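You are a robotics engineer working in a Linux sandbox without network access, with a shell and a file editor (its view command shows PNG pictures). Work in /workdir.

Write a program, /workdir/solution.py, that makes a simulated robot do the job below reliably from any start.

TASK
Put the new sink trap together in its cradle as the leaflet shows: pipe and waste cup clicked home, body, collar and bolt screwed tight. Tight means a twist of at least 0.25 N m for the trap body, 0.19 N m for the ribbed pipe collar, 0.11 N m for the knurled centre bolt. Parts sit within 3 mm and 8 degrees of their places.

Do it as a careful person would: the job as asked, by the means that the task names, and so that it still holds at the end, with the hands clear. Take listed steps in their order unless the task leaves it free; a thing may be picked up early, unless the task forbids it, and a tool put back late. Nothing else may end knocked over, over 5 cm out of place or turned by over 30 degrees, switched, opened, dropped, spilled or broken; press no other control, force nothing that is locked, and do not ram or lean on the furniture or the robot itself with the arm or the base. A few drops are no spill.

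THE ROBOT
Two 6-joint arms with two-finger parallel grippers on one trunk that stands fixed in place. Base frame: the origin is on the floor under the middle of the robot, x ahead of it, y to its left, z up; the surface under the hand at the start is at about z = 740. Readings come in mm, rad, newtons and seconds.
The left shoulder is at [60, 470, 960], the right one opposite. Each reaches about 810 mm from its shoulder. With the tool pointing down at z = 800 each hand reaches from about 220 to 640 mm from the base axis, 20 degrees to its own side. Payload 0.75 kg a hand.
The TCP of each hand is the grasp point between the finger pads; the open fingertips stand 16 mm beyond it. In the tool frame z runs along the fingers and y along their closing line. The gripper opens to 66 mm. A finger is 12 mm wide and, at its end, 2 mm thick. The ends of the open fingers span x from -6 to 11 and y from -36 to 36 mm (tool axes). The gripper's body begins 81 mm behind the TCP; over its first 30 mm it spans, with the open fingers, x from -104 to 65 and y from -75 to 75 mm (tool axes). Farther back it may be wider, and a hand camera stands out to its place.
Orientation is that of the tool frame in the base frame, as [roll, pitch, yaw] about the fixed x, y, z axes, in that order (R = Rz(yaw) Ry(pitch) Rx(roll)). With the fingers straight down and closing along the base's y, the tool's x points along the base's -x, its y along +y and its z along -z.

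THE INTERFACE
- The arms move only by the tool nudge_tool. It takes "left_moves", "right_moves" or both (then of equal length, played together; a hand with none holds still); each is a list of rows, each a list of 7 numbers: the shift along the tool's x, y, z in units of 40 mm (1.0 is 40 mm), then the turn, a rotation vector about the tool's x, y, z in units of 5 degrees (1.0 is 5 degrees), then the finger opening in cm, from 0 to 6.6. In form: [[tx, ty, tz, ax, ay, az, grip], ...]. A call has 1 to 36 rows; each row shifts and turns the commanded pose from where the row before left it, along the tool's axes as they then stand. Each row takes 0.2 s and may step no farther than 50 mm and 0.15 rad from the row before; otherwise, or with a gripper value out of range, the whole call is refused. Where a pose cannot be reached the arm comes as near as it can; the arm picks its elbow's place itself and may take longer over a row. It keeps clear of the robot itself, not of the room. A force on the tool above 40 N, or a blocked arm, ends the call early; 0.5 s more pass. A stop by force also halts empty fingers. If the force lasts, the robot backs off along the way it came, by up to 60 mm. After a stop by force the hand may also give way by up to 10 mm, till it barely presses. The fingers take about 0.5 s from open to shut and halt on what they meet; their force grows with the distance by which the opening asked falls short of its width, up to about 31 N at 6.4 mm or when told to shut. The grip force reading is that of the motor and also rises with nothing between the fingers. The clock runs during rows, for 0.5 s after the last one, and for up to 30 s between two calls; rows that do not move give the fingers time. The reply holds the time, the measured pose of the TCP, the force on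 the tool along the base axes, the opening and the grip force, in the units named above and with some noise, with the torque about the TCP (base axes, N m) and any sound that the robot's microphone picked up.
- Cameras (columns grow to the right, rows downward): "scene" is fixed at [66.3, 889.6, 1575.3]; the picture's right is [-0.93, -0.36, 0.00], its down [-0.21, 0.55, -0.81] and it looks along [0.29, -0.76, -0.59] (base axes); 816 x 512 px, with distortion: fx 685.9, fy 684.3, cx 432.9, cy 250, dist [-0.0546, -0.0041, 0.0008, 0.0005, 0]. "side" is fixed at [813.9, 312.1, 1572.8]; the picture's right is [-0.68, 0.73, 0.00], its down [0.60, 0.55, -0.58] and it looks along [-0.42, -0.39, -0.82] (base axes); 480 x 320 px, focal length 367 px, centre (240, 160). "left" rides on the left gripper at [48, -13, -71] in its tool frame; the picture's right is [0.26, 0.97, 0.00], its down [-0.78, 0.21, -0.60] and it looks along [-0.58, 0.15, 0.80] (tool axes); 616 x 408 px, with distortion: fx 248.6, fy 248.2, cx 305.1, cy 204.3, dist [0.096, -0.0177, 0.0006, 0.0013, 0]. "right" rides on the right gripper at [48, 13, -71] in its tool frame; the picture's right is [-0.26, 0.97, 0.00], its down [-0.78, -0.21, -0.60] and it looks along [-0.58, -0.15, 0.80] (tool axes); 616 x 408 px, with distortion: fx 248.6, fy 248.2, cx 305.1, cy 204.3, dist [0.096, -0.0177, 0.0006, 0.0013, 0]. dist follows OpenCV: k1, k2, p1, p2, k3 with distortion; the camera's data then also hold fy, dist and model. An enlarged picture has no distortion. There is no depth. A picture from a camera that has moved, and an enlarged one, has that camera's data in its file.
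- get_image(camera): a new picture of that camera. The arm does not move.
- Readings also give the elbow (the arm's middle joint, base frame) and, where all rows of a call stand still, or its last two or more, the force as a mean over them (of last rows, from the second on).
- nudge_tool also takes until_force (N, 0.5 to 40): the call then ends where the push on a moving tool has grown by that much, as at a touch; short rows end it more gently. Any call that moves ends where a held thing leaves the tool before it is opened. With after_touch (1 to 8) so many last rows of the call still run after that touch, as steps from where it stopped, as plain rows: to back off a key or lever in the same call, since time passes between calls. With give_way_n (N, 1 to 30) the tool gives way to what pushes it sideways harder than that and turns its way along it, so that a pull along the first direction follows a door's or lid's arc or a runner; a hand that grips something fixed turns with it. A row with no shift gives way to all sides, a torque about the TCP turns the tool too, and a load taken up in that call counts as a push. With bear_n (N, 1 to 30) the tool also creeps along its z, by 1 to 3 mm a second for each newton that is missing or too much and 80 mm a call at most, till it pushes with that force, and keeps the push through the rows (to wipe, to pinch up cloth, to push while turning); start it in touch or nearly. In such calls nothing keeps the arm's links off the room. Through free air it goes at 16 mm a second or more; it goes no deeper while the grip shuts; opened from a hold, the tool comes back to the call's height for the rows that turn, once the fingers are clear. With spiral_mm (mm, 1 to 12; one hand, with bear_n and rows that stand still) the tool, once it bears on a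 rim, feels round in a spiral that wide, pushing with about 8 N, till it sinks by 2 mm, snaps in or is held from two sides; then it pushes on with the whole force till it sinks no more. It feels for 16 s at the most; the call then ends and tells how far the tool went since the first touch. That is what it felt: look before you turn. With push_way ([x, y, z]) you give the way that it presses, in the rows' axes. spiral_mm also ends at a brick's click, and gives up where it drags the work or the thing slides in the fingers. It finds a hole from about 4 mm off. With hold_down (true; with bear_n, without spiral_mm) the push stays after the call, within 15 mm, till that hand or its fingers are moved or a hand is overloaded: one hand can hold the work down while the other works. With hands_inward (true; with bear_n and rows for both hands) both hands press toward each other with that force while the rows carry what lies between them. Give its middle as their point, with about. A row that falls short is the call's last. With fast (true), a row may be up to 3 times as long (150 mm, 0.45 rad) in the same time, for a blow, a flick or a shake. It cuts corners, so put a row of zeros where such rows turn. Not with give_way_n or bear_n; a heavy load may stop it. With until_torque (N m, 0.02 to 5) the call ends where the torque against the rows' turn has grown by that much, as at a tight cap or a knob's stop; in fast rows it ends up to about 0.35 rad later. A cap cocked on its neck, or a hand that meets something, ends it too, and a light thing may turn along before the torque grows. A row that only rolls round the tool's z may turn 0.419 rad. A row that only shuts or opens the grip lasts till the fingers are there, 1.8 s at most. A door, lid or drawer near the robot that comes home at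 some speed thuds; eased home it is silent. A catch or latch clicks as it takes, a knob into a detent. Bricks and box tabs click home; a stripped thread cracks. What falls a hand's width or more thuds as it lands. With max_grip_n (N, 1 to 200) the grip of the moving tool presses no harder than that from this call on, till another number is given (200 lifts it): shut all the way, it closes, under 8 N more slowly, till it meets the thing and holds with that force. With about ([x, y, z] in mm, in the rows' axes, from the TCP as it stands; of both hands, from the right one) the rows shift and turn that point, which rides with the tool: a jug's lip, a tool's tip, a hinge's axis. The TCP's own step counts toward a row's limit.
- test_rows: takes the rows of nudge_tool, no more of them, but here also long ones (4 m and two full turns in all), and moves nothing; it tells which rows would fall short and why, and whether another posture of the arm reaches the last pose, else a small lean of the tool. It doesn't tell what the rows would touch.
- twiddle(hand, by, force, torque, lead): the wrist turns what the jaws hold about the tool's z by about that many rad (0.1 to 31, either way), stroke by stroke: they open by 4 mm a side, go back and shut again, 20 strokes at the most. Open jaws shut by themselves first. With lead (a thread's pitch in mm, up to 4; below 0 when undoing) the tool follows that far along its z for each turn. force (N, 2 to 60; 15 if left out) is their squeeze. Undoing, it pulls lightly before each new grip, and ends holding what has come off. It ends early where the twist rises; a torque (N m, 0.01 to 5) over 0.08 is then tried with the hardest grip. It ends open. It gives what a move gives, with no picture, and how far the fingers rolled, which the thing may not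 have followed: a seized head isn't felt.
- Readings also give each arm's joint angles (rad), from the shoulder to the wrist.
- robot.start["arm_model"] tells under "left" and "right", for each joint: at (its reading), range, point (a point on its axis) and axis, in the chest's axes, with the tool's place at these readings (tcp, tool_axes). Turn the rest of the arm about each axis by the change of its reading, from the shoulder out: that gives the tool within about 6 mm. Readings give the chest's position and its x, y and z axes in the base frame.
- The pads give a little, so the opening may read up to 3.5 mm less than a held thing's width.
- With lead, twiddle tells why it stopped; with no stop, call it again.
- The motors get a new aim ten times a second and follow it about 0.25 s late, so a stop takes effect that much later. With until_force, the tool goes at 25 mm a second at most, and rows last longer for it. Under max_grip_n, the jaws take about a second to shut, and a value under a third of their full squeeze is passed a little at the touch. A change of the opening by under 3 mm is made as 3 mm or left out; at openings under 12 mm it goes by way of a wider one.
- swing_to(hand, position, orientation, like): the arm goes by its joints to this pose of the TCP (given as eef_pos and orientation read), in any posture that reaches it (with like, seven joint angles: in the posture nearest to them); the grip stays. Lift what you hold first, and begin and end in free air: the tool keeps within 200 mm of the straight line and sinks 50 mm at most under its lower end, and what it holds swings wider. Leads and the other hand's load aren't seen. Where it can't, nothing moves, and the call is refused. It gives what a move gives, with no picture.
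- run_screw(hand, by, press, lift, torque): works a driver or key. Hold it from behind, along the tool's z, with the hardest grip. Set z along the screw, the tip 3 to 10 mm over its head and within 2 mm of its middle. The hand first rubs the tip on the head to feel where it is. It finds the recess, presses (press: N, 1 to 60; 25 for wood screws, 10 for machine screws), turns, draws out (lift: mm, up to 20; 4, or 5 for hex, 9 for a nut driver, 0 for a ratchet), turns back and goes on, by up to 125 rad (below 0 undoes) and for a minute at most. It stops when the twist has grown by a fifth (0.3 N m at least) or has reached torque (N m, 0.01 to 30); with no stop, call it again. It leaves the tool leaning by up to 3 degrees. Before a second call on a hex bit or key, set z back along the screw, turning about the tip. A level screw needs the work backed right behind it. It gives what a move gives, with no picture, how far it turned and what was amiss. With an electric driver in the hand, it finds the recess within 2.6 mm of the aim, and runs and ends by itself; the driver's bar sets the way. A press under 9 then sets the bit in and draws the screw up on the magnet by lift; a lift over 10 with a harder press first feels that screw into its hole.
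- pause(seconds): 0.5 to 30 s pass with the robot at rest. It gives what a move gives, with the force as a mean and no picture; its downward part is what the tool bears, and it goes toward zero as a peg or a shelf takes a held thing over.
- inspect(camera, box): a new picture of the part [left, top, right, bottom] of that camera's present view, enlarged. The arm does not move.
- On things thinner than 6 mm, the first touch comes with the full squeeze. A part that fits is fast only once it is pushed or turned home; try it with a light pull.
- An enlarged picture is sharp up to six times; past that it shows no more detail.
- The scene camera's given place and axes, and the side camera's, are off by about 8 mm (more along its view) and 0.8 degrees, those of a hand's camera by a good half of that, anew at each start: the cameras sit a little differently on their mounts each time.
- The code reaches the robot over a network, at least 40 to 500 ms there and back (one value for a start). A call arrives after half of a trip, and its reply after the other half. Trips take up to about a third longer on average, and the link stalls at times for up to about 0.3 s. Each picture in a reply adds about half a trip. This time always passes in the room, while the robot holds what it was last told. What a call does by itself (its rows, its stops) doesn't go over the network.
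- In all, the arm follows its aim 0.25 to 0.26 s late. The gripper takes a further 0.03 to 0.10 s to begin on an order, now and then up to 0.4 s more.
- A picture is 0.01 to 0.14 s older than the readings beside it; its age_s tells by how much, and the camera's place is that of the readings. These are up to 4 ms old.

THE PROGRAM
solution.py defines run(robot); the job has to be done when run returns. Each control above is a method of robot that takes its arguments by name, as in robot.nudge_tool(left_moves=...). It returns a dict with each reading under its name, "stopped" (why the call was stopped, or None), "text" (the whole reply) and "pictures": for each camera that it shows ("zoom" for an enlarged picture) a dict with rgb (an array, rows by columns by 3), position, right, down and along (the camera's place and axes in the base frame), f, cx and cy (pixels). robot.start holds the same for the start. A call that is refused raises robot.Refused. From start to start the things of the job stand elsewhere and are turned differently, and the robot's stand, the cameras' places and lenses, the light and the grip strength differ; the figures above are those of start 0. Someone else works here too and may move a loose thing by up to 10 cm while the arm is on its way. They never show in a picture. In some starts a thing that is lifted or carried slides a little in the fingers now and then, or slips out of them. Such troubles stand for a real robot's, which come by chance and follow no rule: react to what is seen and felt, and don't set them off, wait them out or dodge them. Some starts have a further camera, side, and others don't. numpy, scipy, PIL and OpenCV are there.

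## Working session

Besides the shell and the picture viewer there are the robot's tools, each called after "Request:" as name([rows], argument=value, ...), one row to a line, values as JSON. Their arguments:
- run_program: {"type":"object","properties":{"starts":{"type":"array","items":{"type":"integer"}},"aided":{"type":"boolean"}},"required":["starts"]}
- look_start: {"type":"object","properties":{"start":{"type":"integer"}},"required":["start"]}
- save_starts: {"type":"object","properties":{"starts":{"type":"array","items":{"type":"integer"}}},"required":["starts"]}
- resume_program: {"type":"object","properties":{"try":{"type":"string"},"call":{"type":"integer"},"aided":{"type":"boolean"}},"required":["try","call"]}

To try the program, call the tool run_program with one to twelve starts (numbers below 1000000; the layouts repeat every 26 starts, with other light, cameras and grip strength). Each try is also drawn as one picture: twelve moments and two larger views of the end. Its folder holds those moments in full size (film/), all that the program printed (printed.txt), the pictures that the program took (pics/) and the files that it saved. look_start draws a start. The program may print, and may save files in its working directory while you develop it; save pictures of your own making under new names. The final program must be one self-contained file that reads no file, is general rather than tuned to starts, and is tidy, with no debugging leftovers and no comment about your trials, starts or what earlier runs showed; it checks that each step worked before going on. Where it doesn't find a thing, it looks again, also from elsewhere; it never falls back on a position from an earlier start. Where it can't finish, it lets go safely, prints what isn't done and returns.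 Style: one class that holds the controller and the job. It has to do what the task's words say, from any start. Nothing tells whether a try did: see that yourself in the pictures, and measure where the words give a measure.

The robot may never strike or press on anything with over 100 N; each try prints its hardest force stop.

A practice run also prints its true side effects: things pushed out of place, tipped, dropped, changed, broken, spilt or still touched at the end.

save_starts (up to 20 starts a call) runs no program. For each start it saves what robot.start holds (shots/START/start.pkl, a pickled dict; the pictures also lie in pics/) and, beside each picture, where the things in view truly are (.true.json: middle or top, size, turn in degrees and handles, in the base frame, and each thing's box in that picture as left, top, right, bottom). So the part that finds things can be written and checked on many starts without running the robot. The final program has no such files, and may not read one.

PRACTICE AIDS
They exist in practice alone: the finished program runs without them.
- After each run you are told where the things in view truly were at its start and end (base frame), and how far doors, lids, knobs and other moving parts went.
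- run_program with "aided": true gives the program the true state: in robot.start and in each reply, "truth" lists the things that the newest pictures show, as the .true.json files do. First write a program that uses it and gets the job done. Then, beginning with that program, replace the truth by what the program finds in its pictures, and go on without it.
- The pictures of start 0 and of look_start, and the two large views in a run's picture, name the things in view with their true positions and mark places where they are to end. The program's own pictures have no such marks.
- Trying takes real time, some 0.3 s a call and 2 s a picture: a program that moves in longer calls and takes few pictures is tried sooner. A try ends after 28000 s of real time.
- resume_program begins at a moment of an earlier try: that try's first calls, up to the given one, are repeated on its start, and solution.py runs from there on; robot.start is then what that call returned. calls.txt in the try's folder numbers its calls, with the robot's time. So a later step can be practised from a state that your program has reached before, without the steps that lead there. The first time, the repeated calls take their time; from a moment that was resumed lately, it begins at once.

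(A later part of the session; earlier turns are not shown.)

```bash
cd /workdir; cat src/c_fit.py src/d_parts.py
```

```text
# ---------------------------------------------------------------- fitting solids to pictures

def edge_maps(view, step):
    """The picture at a coarser step, and its edge strength across each of eight directions."""
    key = ('maps', step)
    if key not in view.cache:
        size = np.maximum(view.size // step, 4).astype(int)
        image = smoothed(view, max(0.5, 0.5 * step))
        rgb = cv2.warpAffine(image, np.array([[1 / step, 0, 0], [0, 1 / step, 0]]), tuple(size))
        tone = np.sqrt(rgb + 8)
        dx, dy = (cv2.Sobel(tone, cv2.CV_32F, *order) / 4 for order in ((1, 0), (0, 1)))
        slopes = np.array([norm(dx * np.cos(a) + dy * np.sin(a)) for a in np.arange(8) * np.pi / 8], np.float32)
        maps = np.maximum(slopes - 0.8 * np.roll(slopes, 4, 0), 0) ** 2
        maps = 0.6 * maps / (maps + 0.6 ** 2) + 0.4 * maps / (maps + 3.0 ** 2)
        maps[:, [0, -1]] = maps[:, :, [0, -1]] = 0.15
        view.cache[key] = rgb, maps
    return view.cache[key]


def match(view, edges, pixels, step):
    """The mean edge strength for each of many placings (first axis) of the edge points."""
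    rgb, maps = edge_maps(view, step)
    height, width = maps.shape[1:]

    def index(at):
        at = np.rint(at / step).astype(np.int32)
        return np.clip(at[..., 1], 0, height - 1) * width + np.clip(at[..., 0], 0, width - 1)

    direction = np.rint(np.arctan2(edges.across[:, 1], edges.across[:, 0]) / (np.pi / 8)).astype(int) % 8
    strength = maps.ravel()[direction * height * width + index(pixels)]
    for colour in set(edges.colours):
        key = ('like', step, colour)
        if key not in view.cache:
            view.cache[key] = (0.15 + 0.85 * likeness(rgb, colour)).ravel()
        chosen = edges.colours == colour
        inside = pixels[:, chosen] - 1.3 * step * edges.across[chosen] * edges.contour[chosen, None]
        strength[:, chosen] *= view.cache[key][index(inside)]
    return strength.mean(1)


def moved(at, change, about):
    return shifted(turned(at, change[3:], about), change[:3])


def freedom(shift, tilt, spin=0.0, axes=np.eye(3)):
    """Columns of one standard deviation each: shifts in mm and turns in degrees along the given axes."""
    result = np.zeros((6, 6))
    result[:3, :3] = axes * shift
    result[3:, 3:] = axes * (np.r_[np.ones(2) * tilt, spin] * DEG)
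    return result


def search(solids, at, view, loose, about, others, count=3):
    """The few most promising changes of pose within the freedom, by random trials that close in on the best."""
    size = pixel_size(view, about)
    edges = outline(placed(solids, at), view, 4, others)
    if len(edges.points) < 12:
        return []
    flow = motion(view, edges, about) @ loose
    spread, mix = np.linalg.svd((flow * edges.across[..., None]).sum(1) / np.sqrt(len(flow)), full_matrices=False)[1:]
    if spread[0] < max(0.7, 0.25 / size):
        return []
    loose, flow = loose @ mix.T, (flow @ mix.T).reshape(-1, 6).astype(np.float32)
    random = np.random.default_rng(0)
    fine = 2 ** max(0, round(np.log2(0.6 / size)))
    coarse = int(np.clip(2 ** round(np.log2(max(spread[0] / 5, 1))), fine, max(fine, 2 ** int(np.log2(2.6 / size + 1)))))

    def rate(trials, step):
        pixels = edges.pixels.astype(np.float32) + (trials.astype(np.float32) @ flow.T).reshape(len(trials), -1, 2)
        return match(view, edges, pixels, step) - 0.004 * (trials ** 2).sum(1)

    number = int(np.clip(np.prod(np.maximum(3 * spread / coarse, 1)), 200, 5000))
    trials = random.normal(size=(number, 6)) * np.where(spread > 0.4 * spread[0], 1.3, 0.9)
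    trials[0] = 0
    for step, keep in ((coarse, 30), (coarse, 16), (max(fine, coarse // 2), 8), (fine, 6)):
        trials, best = trials[np.argsort(-rate(trials, step))], []
        while len(trials) and len(best) < min(keep, number // 40):
            best.append(trials[0])
            trials = trials[norm((trials - trials[0]) * spread) > step]
        jitter = random.normal(size=(len(best), 40, 6)) * np.minimum(0.7 * step / np.maximum(spread, 1e-6), 0.6)
        jitter[:, 0] = 0
        tried = np.array(best)[:, None] + jitter
        scores = rate(tried.reshape(-1, 6), step).reshape(len(best), -1)
        trials = np.take_along_axis(tried, np.argsort(-scores, 1)[:, :3, None], 1).reshape(-1, 6)
    return [loose @ trial for trial in best[:count]]


def refine(solids, at, views, loose, about, others, start, widths):
    """Least squares on the nearest edges, within narrowing widths (mm)."""
    state = np.linalg.lstsq(loose, start, rcond=1e-6)[0]
    result = Record(pose=at, change=np.zeros(6), score=0.0, count=0, seen=0.0, spread=loose @ loose.T, strain=0.0)
    for width in widths:
        now = moved(at, loose @ state, about)
        pivot = about + (loose @ state)[:3]
        batches, whole = [], 0
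        for view in views:
            size = pixel_size(view, pivot)
            edges = outline(placed(solids, now), view, 2.5, others)
            whole += edges.whole
            if len(edges.points):
                step = max(0.8, 0.55 * width / size)
                strength, slope = edge_strength(view, edges, step, 6)
                left, middle, right = slope[:, :-2], slope[:, 1:-1], slope[:, 2:]
                peak = (middle >= left) & (middle > right)
                where = np.arange(-5, 6) + np.where(peak, (left - right) / np.minimum(2 * (left - 2 * middle + right), -1e-6), 0)
                weight = peak * strength[:, 1:-1]
                batches.append(((motion(view, edges, pivot) * edges.across[..., None]).sum(1) @ loose / step,
                                where, weight, weight * np.sqrt(middle / (slope.max(1, keepdims=True) + 1e-6))))
        if sum(len(batch[0]) for batch in batches) < 12:
            return result
        slopes, where, strength, weight = (np.concatenate(column) for column in zip(*batches))
        rows, change = np.arange(len(where)), np.zeros(6)
        for sigma in (2.2, 1.6, 1.2, 0.9, 0.9):
            miss = where - (slopes @ change)[:, None]
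            votes = weight * np.exp(-0.5 * (miss / sigma) ** 2)
            pick = votes.argmax(1)
            trust = np.maximum(votes[rows, pick] - 0.08, 0) * 0.27
            normal = slopes.T @ (slopes * trust[:, None]) + np.eye(6)
            change = np.linalg.solve(normal, slopes.T @ (trust * where[rows, pick]) - state)
        state = state + change
        support = (strength * np.exp(-0.5 * (miss / 1.0) ** 2)).max(1)
        result = Record(pose=moved(at, loose @ state, about), change=loose @ state, score=float(support.mean()),
                        count=len(rows), seen=len(rows) / max(whole, 1), strain=float(state @ state),
                        spread=loose @ np.linalg.solve(normal, loose.T))
    return result


def fit(solids, at, views, loose, centre=(0, 0, 0), others=()):
    """The pose near a guess at which the solids' outline best suits the views."""
    about = carry(at, centre)
    starts = [np.zeros(6)] + search(solids, at, views[0], loose, about, others)
    rough = [refine(solids, at, views, loose, about, others, start, (0.9, 0.5)) for start in starts]
    best = max(rough, key=lambda r: r.score - 0.004 * r.strain)
    return refine(solids, at, views, loose, about, others, best.change, (0.5, 0.3, 0.2))


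def attitudes(solid, low, high):
    """Poses in which a lathe rests over the origin, tilted toward all sides by between so many degrees."""
    apart = 8 / max(solid.middle[2], 30)
    axes = np.concatenate([spun(Z, np.arange(count) * 2 * np.pi / count) @ spun(Y, tilt)
                           for tilt in np.arange(low * DEG, high * DEG + 1e-6, apart)
                           for count in [1 + int(2 * np.pi * np.sin(tilt) / apart)]])
    points = outer_points([solid]) - solid.middle
    return pose(-(axes[:, 2, :3] @ points.T).min(1)[:, None] * Z, axes[:, :3, :3]) @ pose(-solid.middle)


def scan(solids, view, poses, reach):
    """For each pose, the level shift within a reach (mm) at which the solids suit a view best: (score, pose, view)."""
    found, steps = [], np.arange(-reach, reach + 1, 2.5)
    grid = np.stack(np.meshgrid(steps, steps, 0), -1).reshape(-1, 3).astype(np.float32)
    for at in poses:
        middle = carry(at, solids[0].middle)
        size = pixel_size(view, middle)
        shifts = grid[in_picture(view, middle + grid, 10 / size)]
        if len(shifts):
            edges = outline(placed(solids, at), view, solids[0].radius / 6 / max(size, 0.6), border=-np.inf)
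            flow = motion(view, edges, middle)[..., :3].reshape(-1, 3).astype(np.float32)
            pixels = edges.pixels.astype(np.float32) + (shifts @ flow.T).reshape(len(shifts), -1, 2)
            scores = match(view, edges, pixels, int(np.clip(round(2.2 / size), 1, 8)))
            found.append((scores.max(), shifted(at, shifts[scores.argmax()]), view))
    return found


def teal_board(views):
    """The pose at which the board covers the most teal in the views."""
    cell, corner = 5.0, np.array([-100, -900])
    xs, ys = np.meshgrid(np.arange(240), np.arange(360))
    places = np.stack([corner[0] + cell * xs, corner[1] + cell * ys, BOARD_Z + 0 * xs], -1)
    votes = np.zeros(xs.shape, np.float32)
    for view in views:
        rgb = sample(view.rgb, project(view, places))
        votes += in_picture(view, places) * (2 * likeness(rgb, TEAL) - likeness(rgb, WHITE) - 0.1)
    best = []
    reach = np.stack([*np.meshgrid(*[np.arange(-90, 91) * cell] * 2), np.zeros((181, 181))], -1)
    for angle in np.arange(-30, 31, 2) * DEG:
        local = carry(spun(Z, -angle), reach)
        covered = ((local >= BOARD_LOW) & (local <= BOARD_HIGH)).all(-1).astype(np.float32)
        sums = cv2.filter2D(votes, -1, covered, borderType=cv2.BORDER_CONSTANT)
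        best.append((sums.max(), angle, sums.argmax()))
    _, angle, index = max(best)
    return pose(places.reshape(-1, 3)[index], turn(angle * Z))


# ---------------------------------------------------------------- the things, in mm, each from its foot

TABLE_Z, BOARD_Z = 740.0, 750.0


def ring(outer, inner, height, colour):
    return [lathe([(inner, 0), (outer, 0), (outer, height), (inner, height)], colour)]


def block(low, high, colour, **options):
    plan = [(low[0], low[1]), (high[0], low[1]), (high[0], high[1]), (low[0], high[1])]
    return prism([(*p, low[2]) for p in plan], [(*p, high[2]) for p in plan], colour, **options)


def fingers(gap):
    """Both fingers at an opening, in the tool's frame."""
    def section(side, z, x0, x1, y0, y1):
        return [(x, side * (gap / 2 + y), z) for x, y in ((x0, y0), (x1, y0), (x1, y1), (x0, y1))]
    return [prism(section(side, -26, -16.2, 16.8, 4.0, 19.4), section(side, 16, -1.9, 8.05, 0.2, 2.0), BLACK,
                  skip=('bottom',)) for side in (1, -1)]


BOWL = [lathe([(0, 0), (29, 0), (29, 40, 'c'), (24.5, 40), (24.5, 45, 'x'), (24.3, 55), (23.6, 56, 'c'),
               (21.4, 56, 'c'), (21.4, 37), (26, 36), (26, 3), (0, 3)], WHITE)]
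SHAPES = {
    'seal': ring(29.5, 25.4, 3.5, RED),
    'body': [lathe([(25, 0), (29.5, 0), (29.5, 16, 'c'), (28, 16), (28, 54.3), (20.4, 63), (20.4, 69, 'x'),
                    (20.2, 79), (19.8, 80, 'c'), (16.4, 80, 'c'), (16.4, 60.4), (25, 53)], WHITE),
             lathe([(17.1, 20), (17.1, 44, 'x'), (17.4, 57.4), (17, 58.6, 'c'), (14.4, 58.6, 'c'), (14.4, 20)], WHITE,
                   pose((0, 0, 37.3), turn(90 * DEG * Y)))],
    'pipe': [lathe([(13.4, 0), (14.7, 0), (16, 1.3), (16, 93.7), (14.7, 95), (13.4, 95, 'c')], STEEL)],
    'washer': ring(20, 16.5, 6.5, BLUE),
    'collar': [lathe([(21, 0), (25.5, 0), (25.5, 21), (24.9, 22.3), (23.6, 22.8), (16.4, 22.8, 'c'), (16.4, 19.7),
                      (21, 19.7)], WHITE)],
    'cup': [lathe([(16.4, 0), (20.5, 0), (20.5, 24.6), (29, 30, 'c'), (29, 44, 'c'), (24.5, 44), (24.5, 47, 'c'),
                   (21.9, 47, 'c'), (21.9, 20), (8, 20), (8, 34, 'c'), (3.5, 34, 'c'), (3.5, 20), (0, 20), (0, 18),
                   (16.4, 18)], WHITE)],
    'gasket': ring(29.5, 25.1, 4.5, BLACK),
    'flange': [lathe([(3.9, 0), (19.5, 0), (21.4, 12.6), (30, 12.6), (30, 14, 'c'), (20.3, 14, 'c'), (19, 2.6),
                      (3.9, 2.6, 'c')], CHROME)],
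    'bolt': [lathe([(0, 0), (3, 0), (3, 11), (8, 11), (9, 12), (9, 37.5), (7.8, 40), (0, 40)], BRASS)],
    'stopper': [lathe([(9.5, 0), (14.2, 0), (14.2, 12), (27, 12), (27, 18.4, 'c'), (20, 21.6), (0, 22), (0, 12),
                       (9.5, 12)], CHROME)],
}

# The parts in the leaflet's order. Each is gripped at a height, across a width, so far along the fingers. Above the
# board, its foot meets the trap at 'entry', is let go at 'drop', comes to rest at 'rest' and ends at 'seat'.
# 'twist' is the torque (N m) that makes a thread tight, and 'clear' the rating at which a find is beyond doubt.
PARTS = {name: Record(**dict(zip('height width depth entry drop rest seat pitch twist clear'.split(), row))) for name, row in {
    'seal': (0, 4.1, 16, 56, 56, 40, 40, 0, 0, 0.62),
    'body': (71, 40.8, 6, 56, 53, 53, 43.7, 3, 0.25, 0.62),
    'pipe': (80, 32, 4, 124, 111, 75.5, 74, 0, 0, 0.64),
    'washer': (3.25, 40, 8, 169, 158, 124, 124, 0, 0, 0.62),
    'collar': (13, 51, 8, 169, 140, 121.4, 112.4, 3, 0.19, 0.66),
    'cup': (37, 58, 7, 169, 157, 152.5, 151.2, 0, 0, 0.66),
    'gasket': (0, 4.4, 16, 198, 197.5, 195.2, 195.2, 0, 0, 0.62),
    'flange': (13.3, 60, 10, 200, 192, 188, 188, 0, 0, 0.7),
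    'bolt': (32, 18, 9, 190.6, 185.2, 185.2, 179.6, 1, 0.11, 0.62),
    'stopper': (15.2, 54, 9, 219.6, 211, 207.6, 207.6, 0, 0, 0.74),
}.items()}
BY_THE_WALL, CLICKED, REVERSIBLE = ('seal', 'gasket'), ('pipe', 'cup'), ('seal', 'pipe', 'washer', 'gasket')
# The spout has to end in line with the bowl's ribs; the body's thread takes it this far round.
SPOUT, BODY_TURN = -90 * DEG, -1091 * DEG
TILTS = np.r_[-130:0:10, 0:70:5, 70:140:10] * DEG
AZIMUTHS = np.arange(0, 360, 7.5) * DEG

# The board's frame has its origin under the cradle's middle and its long side along y.
BOARD_LOW, BOARD_HIGH = np.array([-210, -360, -10]), np.array([120, 360, 0])
BOARD = [block(BOARD_LOW, BOARD_HIGH, TEAL, skip=('side',), hides=False)]
RAILS = {'seal': (-125, 140, 34, 14), 'washer': (10, 160, 24, 9), 'gasket': (-130, -175, 34, 14)}
RAIL_HEIGHT = 9.0
FITTINGS = ring(46, 30, 20, TEAL) + placed(ring(9, 3.5, 10, TEAL), pose((-5, -160, 0))) + [
    block((x - length, y + side * apart - 2, 0), (x + length, y + side * apart + 2, RAIL_HEIGHT), TEAL, hides=False)
    for x, y, length, apart in RAILS.values() for side in (1, -1)]
# The table, and the room behind the board that is kept free for the leaflet.
SURROUNDINGS = [block((-260, -900, -60), (600, 900, -10), WHITE, hides=False),
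                prism([(140, -500, -10), (600, -500, -10), (600, 500, -10), (140, 500, -10)],
                      [(260, -500, 280), (600, -500, 280), (600, 500, 280), (260, 500, 280)], WHITE, hides=False)]
```

```bash
cd /workdir; cat src/e_arm.py
```

```text
# ---------------------------------------------------------------- the arms

HANDS = ('left', 'right')
OTHER = {'left': 'right', 'right': 'left'}
SHOULDERS = {'left': pose((60, 470, 960)), 'right': pose((60, -470, 960))}
JOINT_SIGNS = {'left': np.array([-1, 1, 1, -1, 1, -1]), 'right': np.ones(6)}
JOINTS = (((0, 0, 0), Z), ((0, 0, 0), Y), ((60, 0, 300), Y), ((0, 0, 300), Z), ((0, 0, 0), Y), ((0, 0, 0), Z))
UPPER_ARM, CRANK, FOREARM, WRIST = np.hypot(60, 300), np.arctan2(60, 300), 300.0, 199.8
# The limits keep the elbow from stretching out and the wrist from straightening, where the arm loses its way.
LOWEST = np.array([-2.2, -1.6, CRANK + 0.27, -2.95, 0.17, -2.95])
HIGHEST = np.array([2.2, 1.2, 2.9, 2.95, 2.1, 2.95])
STIFFNESS = np.array([43, 265, 227, 10.4, 37, 10.4])  # N m / rad
OPEN = 66.0
DETOUR = 3.0


def links(q):
    """The frames of the six joints and of the tool, from the shoulder."""
    frames = [np.eye(4)]
    for (offset, axis), angles in zip(JOINTS, np.moveaxis(q, -1, 0)):
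        frames.append(frames[-1] @ pose(offset) @ spun(axis, angles))
    return frames[1:] + [frames[-1] @ pose(WRIST * Z)]


def postures(tools):
    """The joint angles for poses of the tool given from the shoulder. What is too far gets a stretched elbow."""
    wrist = tools[..., :3, 3] - WRIST * tools[..., :3, 2]
    span = np.minimum(norm(wrist), UPPER_ARM + FOREARM)
    slope = np.arctan2(norm(wrist[..., :2]), wrist[..., 2])
    upper, lower = (np.arccos(np.clip((a * a + span * span - b * b) / (2 * a * span), -1, 1))
                    for a, b in ((UPPER_ARM, FOREARM), (FOREARM, UPPER_ARM)))
    rest = spun(Y, -slope - lower) @ spun(Z, -heading(wrist)) @ tools
    return np.stack([heading(wrist), slope - upper - CRANK, upper + lower + CRANK, heading(rest[..., :3, 2]),
                     lean(rest), np.arctan2(rest[..., 2, 1], -rest[..., 2, 0])], -1)


def leeway(q):
    """How far the joint nearest to its limit is from it."""
    return np.minimum(q - LOWEST, HIGHEST - q).min(-1)


def slack(q, sides):
    """How far a joint's aim lies from its angle: the sag under the arm's weight, and the friction that the joint
    has to overcome toward the side (-1 to 1) to which it is moving."""
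    frames = links(q)
    elbow, wrist, tool = (norm(frames[i][..., :2, 3]) * np.sign(np.cos(heading(frames[i][..., :3, 3]) - q[..., 0]))
                          for i in (2, 4, 6))
    load = (7.6 * elbow + 8.3 * wrist + 3.75 * tool) / 1000
    sag, friction = np.zeros_like(q), np.ones_like(q) * (2.7, 8.0, 6.5, 2.5, 2.7, 2.5)
    sag[..., 1], sag[..., 2] = -5.5 - 2.85 * load, -6
    friction[..., 1] += 1.6 * load
    return (sag + friction * sides) / 1000


def tool_axes(azimuth, tilt):
    """The tool pointing down, tilted toward an azimuth, with its camera on the lower side."""
    return spun(Z, azimuth) @ spun(Y, np.pi - np.asarray(tilt))


def hand_balls(hand, gap):
    """Balls (x, y, z, radius) that cover the hand, in the tool's frame; the fingers come first."""
    balls = []
    for z, radius in ((15, 1), (10, 1.6), (3, 2.6), (-6, 3.8), (-18, 5.5), (-32, 8), (-50, 10), (-68, 10)):
        back = 16 - max(z, -50)
        for x, side in itertools.product((-2.5 - 0.34 * back + radius, 8.5 + 0.3 * back - radius), (1, -1)):
            balls.append((x, side * (gap / 2 + 0.06 * back + radius), z, radius))
    side = -1 if hand == 'left' else 1
    balls += [(0, y, z, 21) for y in np.linspace(-58, 58, 6) for z in (-93, -109)]
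    balls += [(53, 14 * side, -79, 15), (33, 10 * side, -95, 12), (0, 0, -125, 31), (0, 0, -165, 35), (0, 0, -200, 38),
              (-50, 0, -125, 22), (-82, 0, -120, 33)]
    return np.array(balls)


def hand_solids(hand, gap):
    """What of the hand can get in a camera's way, in the tool's frame."""
    def section(side, z, x0, x1, y0, y1):
        return [(x, side * (gap / 2 + y), z) for x, y in ((x0, y0), (x1, y0), (x1, y1), (x0, y1))]
    solids = [prism(section(side, -75, -34, 32, 6, 38), section(side, 16.5, -2.4, 8.6, 0, 2.4), BLACK) for side in (1, -1)]
    return solids + [block((-20, -78, -105), (20, 78, -75), BLACK), block((-32, -32, -230), (32, 32, -105), BLACK),
                     block((-115, -25, -155), (-32, 25, -90), BLACK), block((20, -28, -105), (68, 28, -76), BLACK)]


def outer_points(solids):
    """Points round the outer corners of lathes."""
    circle = np.linspace(0, 2 * np.pi, 10, endpoint=False)
    points = []
    for solid in solids:
        outer = (solid.normals[:, 0] > 0.3) & (norm(solid.sides) > 1.3)
        heights = {(r, z) for start, side in zip(solid.corners[outer], solid.sides[outer])
                   for r, z in start + np.linspace(0, 1, int(norm(side) / 30) + 2)[:, None] * side}
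        points += [carry(solid.at, np.c_[r * np.cos(circle), r * np.sin(circle), z + 0 * circle]) for r, z in heights]
    return np.concatenate(points)


def clearance(balls, solids, far=60.0):
    """How far each ball (x, y, z, radius) is from the nearest solid; far at the most."""
    flat = balls.reshape(-1, 4)
    result = np.full(len(flat), far)
    for solid in solids:
        near = norm(flat[:, :3] - carry(solid.at, solid.middle)) - flat[:, 3] < solid.radius + result
        points = carry(inverse(solid.at), flat[near, :3])
        if solid.planes is not None:
            away = (points @ solid.normals.T - solid.planes).max(1)
        else:
            offsets = np.c_[norm(points[:, :2]), points[:, 2]][:, None] - solid.corners
            share = np.clip((offsets * solid.sides).sum(-1) / (solid.sides ** 2).sum(-1), 0, 1)
            below = offsets[..., 1] < 0
            leftward = offsets[..., 1] * solid.sides[:, 0] > offsets[..., 0] * solid.sides[:, 1]
            inside = ((below != np.roll(below, -1, 1)) & (leftward != below)).sum(1) % 2
            away = norm(offsets - share[..., None] * solid.sides).min(1) * (1 - 2 * inside)
        result[near] = np.minimum(result[near], away - flat[near, 3])
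    return result.reshape(balls.shape[:-1])


def balls_at(poses, balls):
    """Balls given in a frame, at each of its poses."""
    places = balls[:, :3] @ np.swapaxes(poses[..., :3, :3], -1, -2) + poses[..., None, :3, 3]
    return np.concatenate([places, np.broadcast_to(balls[:, 3:], places.shape[:-1] + (1,))], -1)
```

```bash
cd /workdir; cat src/f_control.py
```

```text
# ---------------------------------------------------------------- the controller and the job

class Setback(Exception):
    """A step didn't go as it should."""


class TrapFitter:
    """Puts the trap together. One Kalman filter holds where the parts and cameras are and how each arm's true pose
    differs from its readings; every picture feeds it. The parts that are in their places make up the 'trap'."""

    def __init__(self, robot):
        self.robot, self.reply = robot, robot.start
        self.cameras = [name for name in robot.start['pictures'] if name not in HANDS]
        self.gains = {name: white_balance(picture) for name, picture in robot.start['pictures'].items()}
        self.first_views = {name: make_view(picture, self.gains[name]) for name, picture in robot.start['pictures'].items()}
        self.arms = {hand: Record(q=None, aim=None, sides=np.zeros(6), offsets=np.zeros(6), opening=OPEN, gap=OPEN,
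                                  held=None) for hand in HANDS}
        self.solids = dict(SHAPES, board=BOARD, trap=BOWL)
        names = [(hand, piece) for hand in HANDS for piece in ('base', 'joints', 'tip')] + self.cameras + list(self.solids)
        self.slots = {name: slice(6 * i, 6 * i + 6) for i, name in enumerate(names)}
        self.doubt = np.zeros((6 * len(names), 6 * len(names)))
        self.frames = {}
        self.take_in(robot.start)
        for hand, arm in self.arms.items():
            arm.aim = arm.q + slack(arm.q, 0)
            arm.given_mount = inverse(self.read_pose(hand)) @ self.first_views[hand].given
            arm.mount = self.true_mount(self.first_views[hand], arm)
            self.assume((hand, 'base'), SHOULDERS[hand], freedom((3, 3, 4), 0.5, 0.5))
            self.assume((hand, 'joints'), np.eye(4), np.diag((1, 0.7, 0.7, 2.6, 2.2, 2.6)) * DEG)
            self.assume((hand, 'tip'), np.eye(4), freedom(0.7, 0.5, 0.3))
        for camera in self.cameras:
            self.assume(camera, self.first_views[camera].given, freedom((8, 8, 15), 0.9, 0.9))
        for camera, view in self.first_views.items():
            self.label(view, camera)

    # -------- readings

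    def read_pose(self, hand):
        axes = Rotation.from_euler('xyz', self.reply[hand + '_orientation']).as_matrix()
        return pose(self.reply[hand + '_eef_pos'], axes)

    def take_in(self, reply):
        """Keep a reply's readings. The joint angles are coarse, so the tool's pose sharpens them."""
        self.reply = reply
        for hand, arm in self.arms.items():
            q = np.delete(reply[hand + '_joint angles'], 2) * JOINT_SIGNS[hand]
            tool = SHOULDERS[hand] @ links(q)[6]
            weight = np.repeat((1 / 0.1, 1 / 0.0015), 3)
            slopes = self.joint_leverage(SHOULDERS[hand], q, tool[:3, 3]) * weight[:, None]
            miss = difference(tool, self.read_pose(hand)) * weight
            q = q + np.linalg.solve(slopes.T @ slopes + np.eye(6) / 0.001 ** 2, slopes.T @ miss)
            if arm.q is not None:
                tip = self.slots[hand, 'tip']
                self.doubt[tip, tip] += freedom(0.3, 0.06, 0.06) ** 2 * min(1, norm(q - arm.q) / 0.5)
            arm.q, arm.gap = q, reply[hand + '_finger_gap']

    # -------- what is known of the arms and the things

    @staticmethod
    def true_mount(view, arm):
        """Where a hand's camera truly sits, from how it sees the open fingers."""
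        view.pose = arm.given_mount
        found = fit(fingers(arm.gap), np.eye(4), [view], freedom(4.5, 0.35, 0.35))
        return inverse(found.pose) @ arm.given_mount

    @staticmethod
    def joint_leverage(base, q, about):
        return np.array([leverage(base @ frame, about)[:, 3:] @ axis for frame, (_, axis) in zip(links(q), JOINTS)]).T

    def assume(self, name, frame, loose):
        """Start afresh on something's pose, with so much freedom along its own axes."""
        slot = self.slots[name]
        self.frames[name] = frame
        self.doubt[slot], self.doubt[:, slot] = 0, 0
        self.doubt[slot, slot] = loose @ loose.T

    def tool(self, hand, q=None):
        """The tool's true pose, now or at other joint readings."""
        arm = self.arms[hand]
        return self.frames[hand, 'base'] @ links((arm.q if q is None else q) + arm.offsets)[6] @ self.frames[hand, 'tip']

    def posture(self, hand, tools):
        """The joint readings at which the tool truly has these poses."""
        from_shoulder = inverse(self.frames[hand, 'base']) @ tools @ inverse(self.frames[hand, 'tip'])
        return postures(from_shoulder) - self.arms[hand].offsets

    def holder(self, name):
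        return next((hand for hand, arm in self.arms.items() if arm.held == name), None)

    def where(self, name):
        hand = self.holder(name)
        return self.tool(hand) @ self.frames[name] if hand else self.frames[name]

    def things(self, but=()):
        """The trap and the other parts whose places are known."""
        return [name for name in self.solids if name in self.frames and name not in ('board', *but)]

    def corners(self, name):
        return carry(self.where(name), outer_points(self.solids[name]))

    def loosen(self, name, shift, tilt, spin=0.0):
        """Allow for a thing having moved by about so many mm and degrees."""
        slot = self.slots[name]
        self.doubt[slot, slot] += freedom(shift, tilt, spin) ** 2

    def loosen_board(self, shift):
        """Allow for the board having slid by about so many mm, with all that lies on it."""
        slopes = np.zeros((len(self.doubt), 6))
        for name in ['board'] + self.things():
            if not self.holder(name):
                slopes[self.slots[name]] = inverse(leverage(self.frames[name], self.frames['board'][:3, 3]))
        slopes = slopes @ freedom((shift, shift, 0), 0, 0.15 * shift)
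        self.doubt += slopes @ slopes.T

    def arm_slopes(self, hand, q, about):
        """How a point fixed to the hand depends on the filter's unknowns."""
        slopes, base = np.zeros((6, len(self.doubt))), self.frames[hand, 'base']
        slopes[:, self.slots[hand, 'base']] = leverage(base, about)
        slopes[:, self.slots[hand, 'joints']] = self.joint_leverage(base, q + self.arms[hand].offsets, about)
        slopes[:, self.slots[hand, 'tip']] = leverage(self.tool(hand, q), about)
        return slopes

    def slopes(self, name, view, about):
        """How a thing's pose as a view sees it depends on the filter's unknowns."""
        slopes = np.zeros((6, len(self.doubt)))
        if view.camera in HANDS:
            slopes -= self.arm_slopes(view.camera, view.q[view.camera], about)
        else:
            slopes[:, self.slots[view.camera]] -= leverage(self.frames[view.camera], about)
        slopes[:, self.slots[name]] += leverage(self.seen_at(name, view), about)
        hand = self.holder(name)
        if hand:
            slopes += self.arm_slopes(hand, view.q[hand], about)
        return slopes

    def seen_at(self, name, view):
        hand = self.holder(name)
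        return self.tool(hand, view.q[hand]) @ self.frames[name] if hand else self.frames[name]

    def amend(self, change):
        for name, slot in self.slots.items():
            if name[1:] == ('joints',):
                self.arms[name[0]].offsets += change[slot]
            elif name in self.frames:
                self.frames[name] = self.frames[name] @ pose(change[slot][:3], turn(change[slot][3:]))

    # -------- looking

    def label(self, view, camera):
        """Note with a view how the arms stood when it was taken."""
        view.camera = camera
        view.q = {hand: arm.q for hand, arm in self.arms.items()}
        view.gaps = {hand: arm.gap for hand, arm in self.arms.items()}
        if camera in HANDS:
            tool = inverse(SHOULDERS[camera]) @ view.given @ inverse(self.arms[camera].given_mount)
            view.q[camera] = postures(tool)
        return self.orient(view)

    def orient(self, view):
        """Give a view its camera's pose as best known now."""
        camera = view.camera
        view.pose = self.tool(camera, view.q[camera]) @ self.arms[camera].mount if camera in HANDS else self.frames[camera]
        return view

    def look(self, camera, points=None, border=10):
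        """A new picture; with points, enlarged to what lies within a border (mm) round them."""
        whole = Record(**vars(self.first_views[camera]))
        whole.q = {hand: arm.q for hand, arm in self.arms.items()}
        self.orient(whole)
        box = None
        if points is not None and in_picture(whole, points).any():
            pixels = project(whole, points[(points - whole.pose[:3, 3]) @ whole.pose[:3, 2] > 10])
            margin = border / pixel_size(whole, points.mean(0))
            low, high = np.maximum(pixels.min(0) - margin, 0), np.minimum(pixels.max(0) + margin, whole.size)
            half = whole.size * np.clip(((high - low) / whole.size).max(), 1 / 6, 1) / 2
            middle = np.clip((low + high) / 2, half, whole.size - half)
            if half[0] < 0.42 * whole.size[0]:
                box = [int(value) for value in (*(middle - half), *(middle + half))]
        reply = self.robot.inspect(camera=camera, box=box) if box else self.robot.get_image(camera=camera)
        return self.label(make_view(reply['pictures']['zoom' if box else camera], self.gains[camera]), camera)

    def arm_solids(self, view):
        """The robot, as far as it can hide things in a view."""
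        solids = []
        for hand, arm in self.arms.items():
            pieces = hand_solids(hand, view.gaps[hand])
            solids += placed(pieces[:2] if hand == view.camera else pieces, self.tool(hand, view.q[hand]))
            frames = [self.frames[hand, 'base'] @ frame for frame in links(view.q[hand] + arm.offsets)]
            solids += placed([block((-35, -35, -30), (70, 35, 340), BLACK)], frames[1])
            solids += placed([block((-35, -35, -30), (35, 35, 320), BLACK)], frames[2])
        return solids

    def in_the_way(self, view, name):
        """What can hide a thing in a view."""
        solids = self.arm_solids(view) + placed(FITTINGS, self.frames['board'])
        for other in self.things(but=[name]):
            solids += placed(self.solids[other], self.seen_at(other, view))
        return solids

    def compare(self, view, name):
        """Fit a thing to a view within what the filter allows."""
        solids, at, others = self.solids[name], self.seen_at(name, self.orient(view)), self.in_the_way(view, name)
        points = outline(placed(solids, at), view, 8, others).points
        about = points.mean(0) if len(points) else at[:3, 3]
        slopes = self.slopes(name, view, about)
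        depth = np.r_[0.003 * (about - view.pose[:3, 3]), 0, 0, 0]
        floor = freedom(0.06 + 0.3 * pixel_size(view, about), *[0.06 if name == 'board' else 0.25] * 2) ** 2
        prior = slopes @ self.doubt @ slopes.T + floor + np.outer(depth, depth)
        found = fit(solids, at, [view], np.linalg.cholesky(prior), carry(inverse(at), about), others)
        found.prior, found.gain = prior, self.doubt @ slopes.T @ np.linalg.inv(prior)
        return found

    def see(self, view, name, least=0.45):
        """Whether a view shows a thing about where it is believed to be; if so, the filter learns from that."""
        found = self.compare(view, name)
        if found.score < least or found.count < 25 or found.strain > 40:
            return False
        self.amend(found.gain @ found.change)
        self.doubt -= found.gain @ (found.prior - found.spread) @ found.gain.T
        self.doubt = (self.doubt + self.doubt.T) / 2
        return True

    # -------- moving

    def play(self, hand, aims, **options):
        """Send the motors through these aims. True if nothing stopped them."""
        arm = self.arms[hand]
        stations = [links(arm.aim)[6]]
        for goal in links(aims)[6]:
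            change = difference(stations[-1], goal)
            count = int(max(norm(change[:3]) / 45, norm(change[3:]) / 0.14)) + 1
            stations += [moved(stations[-1], change * k / count, stations[-1][:3, 3]) for k in range(1, count + 1)]
        steps = inverse(np.array(stations[:-1])) @ np.array(stations[1:])
        rows = [[*(step[:3, 3] / 40), *(turn_vector(step) / (5 * DEG)), arm.opening / 10] for step in steps]
        for chunk in np.array_split(np.array(rows), -(-len(rows) // 36)):
            self.take_in(self.robot.nudge_tool(**{hand + '_moves': chunk.tolist()}, **options))
            if self.reply['stopped']:
                arm.aim, arm.sides = arm.q + slack(arm.q, 0), np.zeros(6)
                return False
        arm.aim = aims[-1]
        return True

    def follow(self, hand, path, rest=1, relax=False, **options):
        """Lead the joints through free air along a path, with their sag and friction made up for. Relaxed, they
        then stay where they are; otherwise they go on precisely, but creep."""
        arm = self.arms[hand]
        path = np.concatenate([path] + [path[-1:]] * (rest + 2 * relax))
        sides = []
        for step in np.diff(path, axis=0, prepend=[arm.q]):
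            arm.sides = np.clip(arm.sides + step / 0.0005, -1, 1)
            sides.append(arm.sides)
        if relax:
            arm.sides = sides[-1] = np.zeros(6)
        if not self.play(hand, path + slack(path, np.array(sides)), **options):
            return False
        arm.aim = arm.q + slack(arm.q, arm.sides)
        return np.abs(arm.q - path[-1]).max() < 0.1

    def bear(self, hand, tools, presses, **options):
        """Lead the tool through poses while it presses straight down with so many newtons at each."""
        arm, aims, last = self.arms[hand], [], self.arms[hand].q
        for q, press in zip(self.posture(hand, tools), presses + np.zeros(len(tools))):
            grip = carry(self.tool(hand, q), (3, 0, 8))
            lever = self.joint_leverage(self.frames[hand, 'base'], q + arm.offsets, grip)[2] / 1000
            arm.sides, last = np.clip(arm.sides + (q - last) / 0.002, -1, 1), q
            aims.append(q + slack(q, arm.sides) - press * lever / STIFFNESS)
        return self.play(hand, np.array(aims), **options)

    def glide(self, hand, goal, step=10.0, **options):
        """Go straight to a pose, by so many mm a row."""
        path = self.posture(hand, straight(self.tool(hand), goal, step))
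        if leeway(path).min() < -0.12:
            raise Setback('a pose is out of reach')
        return self.follow(hand, path, **options)

    def settle(self, hand, goal, within=1.0, tries=4):
        """Close in on a pose till the tool is there within so many mm."""
        for _ in range(tries):
            miss = difference(self.tool(hand), goal)
            if norm(miss[:2]) < within and abs(miss[2]) < 1.5 * within and norm(miss[3:]) < 1.5 * DEG:
                return True
            self.glide(hand, goal, rest=2)
        return False

    def set_fingers(self, hand, opening, force=200):
        arm = self.arms[hand]
        arm.opening = float(np.clip(opening, 0, OPEN))
        self.play(hand, arm.aim[None], max_grip_n=force)

    # -------- keeping clear

    def obstacles(self, but=()):
        solids = placed(BOARD + FITTINGS + SURROUNDINGS, self.frames['board'])
        for name in self.things(but):
            if not self.holder(name):
                solids += placed(self.solids[name], self.frames[name])
        return solids

    def arm_balls(self, hand, q, gap=None, load=True):
        """Balls that cover the hand, what it holds and the forearm, at each of some postures."""
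        arm = self.arms[hand]
        balls = hand_balls(hand, arm.gap if gap is None else gap)
        if arm.held and load:
            points = carry(self.frames[arm.held], outer_points(SHAPES[arm.held]))
            balls = np.r_[balls, np.c_[points, np.ones(len(points))]]
        forearm = self.frames[hand, 'base'] @ links(q + arm.offsets)[2]
        return np.concatenate([balls_at(self.tool(hand, q), balls),
                               balls_at(forearm, np.array([(0, 0, z, 36) for z in range(0, 300, 55)]))], -2)

    def room(self, hand, q):
        """How far each of the arm's balls is from the things, and lastly the arm from the other, at some postures."""
        balls = self.arm_balls(hand, q)
        other = self.arm_balls(OTHER[hand], self.arms[OTHER[hand]].q)
        large, other = balls[:, balls[0, :, 3] > 3, None], other[other[:, 3] > 3]
        apart = norm(large[..., :3] - other[:, :3]) - large[..., 3] - other[:, 3] - 25
        return np.c_[clearance(balls, self.obstacles()), apart.min((-1, -2))]

    def awkwardness(self, hand, tools, gap, solids, least):
        """What speaks against each of some poses of the tool; infinite where it is out of reach or hits a solid."""
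        q = self.posture(hand, tools)
        costs = np.full(q.shape[:-1], np.inf)
        within = leeway(q) > 0
        if within.any():
            q = q[within]
            balls = self.arm_balls(hand, q, gap, load=False)
            gaps = clearance(balls, solids, 26.0) - 0.2 * balls[..., 3] - least
            strain = np.maximum(0.45 - np.minimum(q - LOWEST, HIGHEST - q), 0)
            costs[within] = np.where(gaps.min(1) > 0, 0, np.inf) + 0.05 * (np.exp(-gaps / 4) * (4 + balls[..., 3])).sum(1) \
                + 8 * (strain ** 2).sum(1) + 0.04 * q[:, 3] ** 2 + 0.04 * q[:, 5] ** 2
        return costs

    def travel(self, hand, goal, **options):
        """Go to a pose by a way that keeps clear of everything."""
        arm = self.arms[hand]
        start, end = arm.q, self.posture(hand, goal)
        ends = self.room(hand, np.array([start, end]))

        def raised(q, up, back):
            tool = self.tool(hand, q)
            inward = unit((SHOULDERS[hand][:3, 3] - tool[:3, 3]) * (1, 1, 0))
            return np.clip(self.posture(hand, shifted(tool, up * Z + back * inward)), LOWEST, HIGHEST)

        def route(corners):
            path = []
            for a, b in zip(corners, corners[1:]):
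                tools = links(np.linspace(a, b, 12))[6][:, :3, 3]
                count = int(max(norm(np.diff(tools, axis=0)).sum() / 26, np.abs(b - a).max() / 0.1)) + 1
                path.append(np.linspace(a, b, count + 1)[1:])
            return np.concatenate(path)

        lifts = ((0, 0), (50, 0), (100, 0), (170, 20), (250, 50), (60, 100), (160, 150), (280, 180))
        routes = sorted((route([start] + [raised(q, *lift) for q, lift in zip((start, end), pair) if any(lift)] + [end])
                         for pair in itertools.product(lifts, lifts)), key=len)
        best, best_path = -np.inf, None
        for path in routes:
            places = self.tool(hand, np.r_[[start], path])[:, :3, 3]
            wanted = np.minimum(30, np.minimum(ends[0] + 0.2 * norm(places[1:] - places[0])[:, None],
                                               ends[1] + 0.2 * norm(places[1:] - places[-1])[:, None]))
            spare = (self.room(hand, path) - wanted).min()
            if spare > best:
                best, best_path = spare, path
            if best > -1:
                break
        if best < -6:
            raise Setback('there is no free way for the arm')
        if not self.follow(hand, best_path, **options):
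            raise Setback('the arm was held up on its way')
```

```bash
cd /workdir; cat src/g_job.py src/h_plan.py
```

```text
    # -------- finding things

    def face(self, hand, point, distance, steepness):
        """Bring a hand's camera to where it sees a point clear of the fingers, from about so far and so steeply."""
        azimuths, steep, far = np.meshgrid(AZIMUTHS, steepness + np.arange(-20, 21, 10) * DEG, (1, 0.8, 1.25))
        axes = tool_axes(azimuths, np.pi / 2 - steep - 9 * DEG)
        sight = np.stack([np.cos(azimuths) * np.cos(steep), np.sin(azimuths) * np.cos(steep), -np.sin(steep)], -1)
        tools = shifted(axes, point - distance * far[..., None] * sight - (axes @ self.arms[hand].mount)[..., :3, 3])
        costs = self.awkwardness(hand, tools, OPEN, self.obstacles(), least=8) + 8 * (steep - steepness) ** 2 \
            + 10 * np.log(far) ** 2 + wrap(azimuths - heading(point - SHOULDERS[hand][:3, 3])) ** 2
        if np.isfinite(costs.min()):
            self.arms[hand].opening = OPEN
            self.travel(hand, tools[np.unravel_index(costs.argmin(), costs.shape)], relax=True)
        return np.isfinite(costs.min())

    def find_board(self):
        """Find the board by its colour, and from it how the cameras truly stand."""
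        views = [self.first_views[camera] for camera in self.cameras]
        self.assume('board', teal_board(views), freedom((25, 25, 0), 0, 2))
        for view in views + [self.first_views[hand] for hand in HANDS]:
            self.see(view, 'board', 0.35)

    def view_of(self, place, reach, steepness=65 * DEG):
        """A picture of what lies within a reach (mm) of a place, by the nearer of the free hands that can."""
        for hand in sorted(HANDS, key=lambda hand: norm(place - SHOULDERS[hand][:3, 3])):
            if not self.arms[hand].held and self.face(hand, place, 160 + 2.2 * reach, steepness):
                return [self.look(hand, place + SQUARE * reach, 15)]
        return []

    def overview(self, steepness):
        """Pictures that show the board and the table round it, piece by piece."""
        views = []
        for side in (1, -1):
            for x, y in ((-215, 110), (-70, 110), (75, 110), (75, 320), (-70, 320), (-215, 320)):
                for view in self.view_of(carry(self.frames['board'], (x, y * side, 20)), 110, steepness - 0.001 * x):
                    self.see(self.look(view.camera) if x == -70 else view, 'board', 0.35)
                    views.append(view)
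        return views

    def level_at(self, name, place):
        """The height of what a part would stand on at a place."""
        local = carry(inverse(self.frames['board']), place)[:2]
        if name in RAILS and norm(local - RAILS[name][:2]) < 12:
            return BOARD_Z + RAIL_HEIGHT
        return BOARD_Z if ((local > BOARD_LOW[:2]) & (local < BOARD_HIGH[:2])).all() else TABLE_Z

    def try_out(self, name, at, views):
        """Fit a part to the first view from a rough pose, standing level if that suits as well, and rate it in all."""
        spin = 10 * (name == 'body')
        if spin:
            rated = [scan(SHAPES[name], view, at @ spun(Z, AZIMUTHS[::2]), 5) for view in views]
            at = rated[0][np.argmax(np.sum([[score for score, *_ in row] for row in rated if row], 0))][1]
        self.assume(name, at, freedom(4, 12, spin))
        found, loose = self.compare(views[0], name), freedom(1.5, 3, spin / 2)
        if lean(found.pose) < 35 * DEG:
            middle = carry(found.pose, SHAPES[name][0].middle)
            level = self.level_at(name, middle)
            foot = ground(views[0], project(views[0], middle), level + SHAPES[name][0].middle[2])[0]
            standing = freedom((2, 2, 0.1), 0.1, spin / 2)
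            self.assume(name, pose((*foot[:2], level), turn(heading(found.pose[:3, 0]) * Z)), standing)
            upright = self.compare(views[0], name)
            if upright.score > found.score - 0.05:
                found, loose = upright, standing
        self.assume(name, found.pose, loose)
        fits = [found] + [self.compare(view, name) for view in views[1:]]
        counts = np.array([fit_.seen for fit_ in fits])
        score = counts @ [fit_.score for fit_ in fits] / max(counts.sum(), 0.8)
        if abs(self.corners(name)[:, 2].min() - BOARD_Z) > 18:
            score = 0
        del self.frames[name]
        return Record(score=score, pose=found.pose, loose=loose, views=views)

    def make_out(self, name, views, spots):
        """The trial that suits the views best, of a part in any attitude at any free place near some spots."""
        self.frames.pop(name, None)
        solid, trials = SHAPES[name][0], [Record(score=0.0)]
        taken = [piece for other in self.things() for piece in placed(self.solids[other], self.where(other))]

        def likeliest(finds, count):
            chosen = []
            for _, at, view in sorted(finds, key=lambda find: -find[0]):
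                middle = carry(at, solid.middle)
                if len(chosen) < count and clearance(np.r_[middle, 0], taken) > 12 and \
                        all(norm(middle - other[0]) > 40 for other in chosen):
                    chosen.append((middle, at, view))
            return chosen

        def sure(middle, at, view):
            further = [other for other in views if other is not view and in_picture(other, middle, 40)]
            further.sort(key=lambda other: unit(middle - other.pose[:3, 3]) @ unit(middle - view.pose[:3, 3]))
            trials.append(self.try_out(name, at, [view] + further[:2]))
            return trials[-1].score > SURE

        places = likeliest([find for view in views for find in scan(
            [solid], view, pose(spots[in_picture(self.orient(view), spots, -150)]), 45)], 7)
        if not any(sure(*place) for place in places[:3]):
            for tilts, (_, at, view) in itertools.product(((10, 40), (65, 105), (150, 180)), places):
                if any(sure(*place) for place in likeliest(
                        scan([solid], view, shifted(attitudes(solid, *tilts), at[:3, 3]), 20 + 0.3 * tilts[0]), 1)):
                    break
        return max(trials, key=lambda trial: trial.score)

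    def accept(self, name, trial):
        self.assume(name, trial.pose, trial.loose)
        for view in trial.views:
            self.see(view, name)

    # -------- planning

    @staticmethod
    def grips(name):
        """Poses of the tool that hold a part, in its frame, by kind and azimuth, and what speaks against each kind."""
        part = PARTS[name]
        if name in BY_THE_WALL:
            radius = SHAPES[name][0].corners[:, 0].mean()
            kinds = [(pose((0, side * radius, rise)) @ tool_axes(0, tilt) @ pose((-8, 0, -part.depth)), rise + 2 * tilt ** 2)
                     for side in (1, -1) for rise in (0, 1.3) for tilt in TILTS[(TILTS >= 0) & (TILTS < 1)]]
        else:
            kinds = [(pose(part.height * Z) @ tool_axes(0, tilt) @ pose(offset), cost + 0.5 * tilt ** 2) for tilt in TILTS
                     for offset, cost in (((-3, 0, -part.depth), 0), ((-3 - 3 * np.sign(tilt), 0, -14.5), 3))]
        poses, costs = map(np.array, zip(*kinds))
        return spun(Z, AZIMUTHS) @ poses[:, None], costs[:, None]

    @staticmethod
    def opening(name):
        return min(OPEN, PARTS[name].width + 14)

    @staticmethod
    def stand_off(tools):
        """Where the tool waits and looks before it closes in."""
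        return shifted(tools, 45 * unit(Z - tools[..., :3, 2]))

    def on_axis(self, name, height):
        """A part's pose on the trap's axis, with its foot at a height; the body is turned as its thread begins."""
        trap = self.frames['trap']
        yaw = heading(self.frames['board'][:3, 0]) + (SPOUT - BODY_TURN) * (name == 'body')
        return pose(carry(trap, height * Z), turn(swing(Z, trap[:3, 2])) @ turn(yaw * Z))

    def trap_before(self, name):
        """The trap as it will stand when it is a part's turn, with room for the spout to swing."""
        solids = placed(BOWL, self.frames['trap'])
        for earlier in itertools.takewhile(lambda other: other != name, PARTS):
            solids += placed(SHAPES[earlier], self.on_axis(earlier, PARTS[earlier].seat))
        return solids

    def handling_costs(self, hand, name, at, grips, solids, rise=30):
        """What speaks against each of some grips for taking a part from a pose, or for leaving it there."""
        tools, own = at @ grips, placed(SHAPES[name], at)
        costs = np.where(tools[..., 2, 2] < -0.25, 0.0, np.inf)
        for poses, gap, things, least, weight in ((tools, self.opening(name), solids + own, 0.5, 0.5),
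                                                  (tools, PARTS[name].width, solids, -0.5, 0.3),
                                                  (shifted(tools, rise * Z), PARTS[name].width, solids, 0, 0.3),
                                                  (self.stand_off(tools), self.opening(name), solids + own, 2, 0.2)):
            left = np.isfinite(costs)
            costs[left] += weight * self.awkwardness(hand, poses[left], gap, things, least)
        return costs

    def fitting_costs(self, hand, name, grips, solids):
        part = PARTS[name]
        return 1.5 * self.handling_costs(hand, name, self.on_axis(name, part.drop + 1.5), grips, solids, part.entry - part.drop + 20)

    def stops(self, name):
        """Poses in which a part could be set down on the board, away from the other things."""
        board, now = self.frames['board'], self.where(name)
        local = np.stack(np.meshgrid(np.arange(-165, 70, 15), np.arange(-315, 316, 15), 0), -1).reshape(-1, 3)
        local = local[(local[:, 0] < -100) | (np.abs(local[:, 1]) > 170 + 0.7 * local[:, 0])]
        places = carry(board, local)
        things = [solid for other in self.things(but=[name]) for solid in placed(self.solids[other], self.where(other))]
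        spare = clearance(np.c_[places + 8 * Z, np.zeros(len(places))], things + placed(FITTINGS, board), 95.0)
        spots = []
        for k in np.argsort(0.04 * norm(local) - spare):
            if spare[k] > SHAPES[name][0].radius + 15 and all(norm(places[k] - spot) > 110 for spot in spots):
                spots.append(places[k])
        yaws = spun(Z, AZIMUTHS[::6])
        stops = [shifted(axes, spot) for spot in spots[:6] for axes in (yaws if name == 'body' else yaws[:1])]
        if lean(now) > 50 * DEG:
            middle = carry(now, SHAPES[name][0].middle)
            lying = shifted(now, -np.r_[middle[:2], self.corners(name)[:, 2].min()])
            stops += [shifted(axes @ lying, spot) for spot in spots[:4] for axes in yaws]
        return stops

    def plan(self, name, aside=False, ignored=()):
        """The best hand and grip to take a part with, and the pose in which to set it down first, if that is needed
        to get it to the trap or is asked for."""
        grips, kinds = self.grips(name)
        now = self.obstacles([name, *ignored])
        later = self.obstacles(['trap', name, *ignored]) + self.trap_before(name)

        def either_way(costs):
            return costs if name == 'body' else costs.min(-1, keepdims=True)

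        def carrying(first, second):
            return kinds + first + either_way(second)

        taking = np.array([self.handling_costs(hand, name, self.where(name), grips, now) for hand in HANDS])
        fitting = np.array([self.fitting_costs(hand, name, grips, self.trap_before(name) if aside else later) for hand in HANDS])
        options = [(carrying(taking, fitting) + (np.inf if aside else 0), None)]
        if options[0][0].min() > 2 * DETOUR and np.isfinite(taking).any():
            stops = self.stops(name)
            there = [np.array([self.handling_costs(hand, name, stop, grips, later) for hand in HANDS]) for stop in stops]
            onward = [carrying(costs, fitting).min() for costs in there]
            for stop, costs, direct in zip(stops, there, onward):
                indirect = [carrying(costs, other).min() + DETOUR + rest for other, rest in zip(there, onward)]
                options.append((carrying(taking, costs) + DETOUR + min(direct, *indirect), stop))
        costs, stop = min(options, key=lambda option: option[0].min())
        side, *index = np.unravel_index(costs.argmin(), costs.shape)
        return Record(cost=costs.min(), hand=HANDS[side], grip=grips[tuple(index)], stop=stop)

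    def sweep(self, name, solids):
        """The hand, and the grips in their order, with which a part on the trap's axis is best turned or pressed."""
        part, best = PARTS[name], (np.inf, None, None)
        grips = self.grips(name)[0][np.flatnonzero((TILTS >= 0) & (TILTS < 1.1)) * 2]
        for hand in HANDS:
            costs = self.handling_costs(hand, name, self.on_axis(None, part.seat), grips, solids, part.rest - part.seat)
            for count in range(4, 15) if part.pitch else (1,):
                worst = np.max([np.roll(costs, -k, 1) for k in range(count)], 0) - 3 * np.log(count)
                kind, first = np.unravel_index(worst.argmin(), worst.shape)
                if worst.min() < best[0]:
                    best = worst.min(), hand, grips[kind, (first + np.arange(count)[::-1]) % len(AZIMUTHS)]
        return best
```

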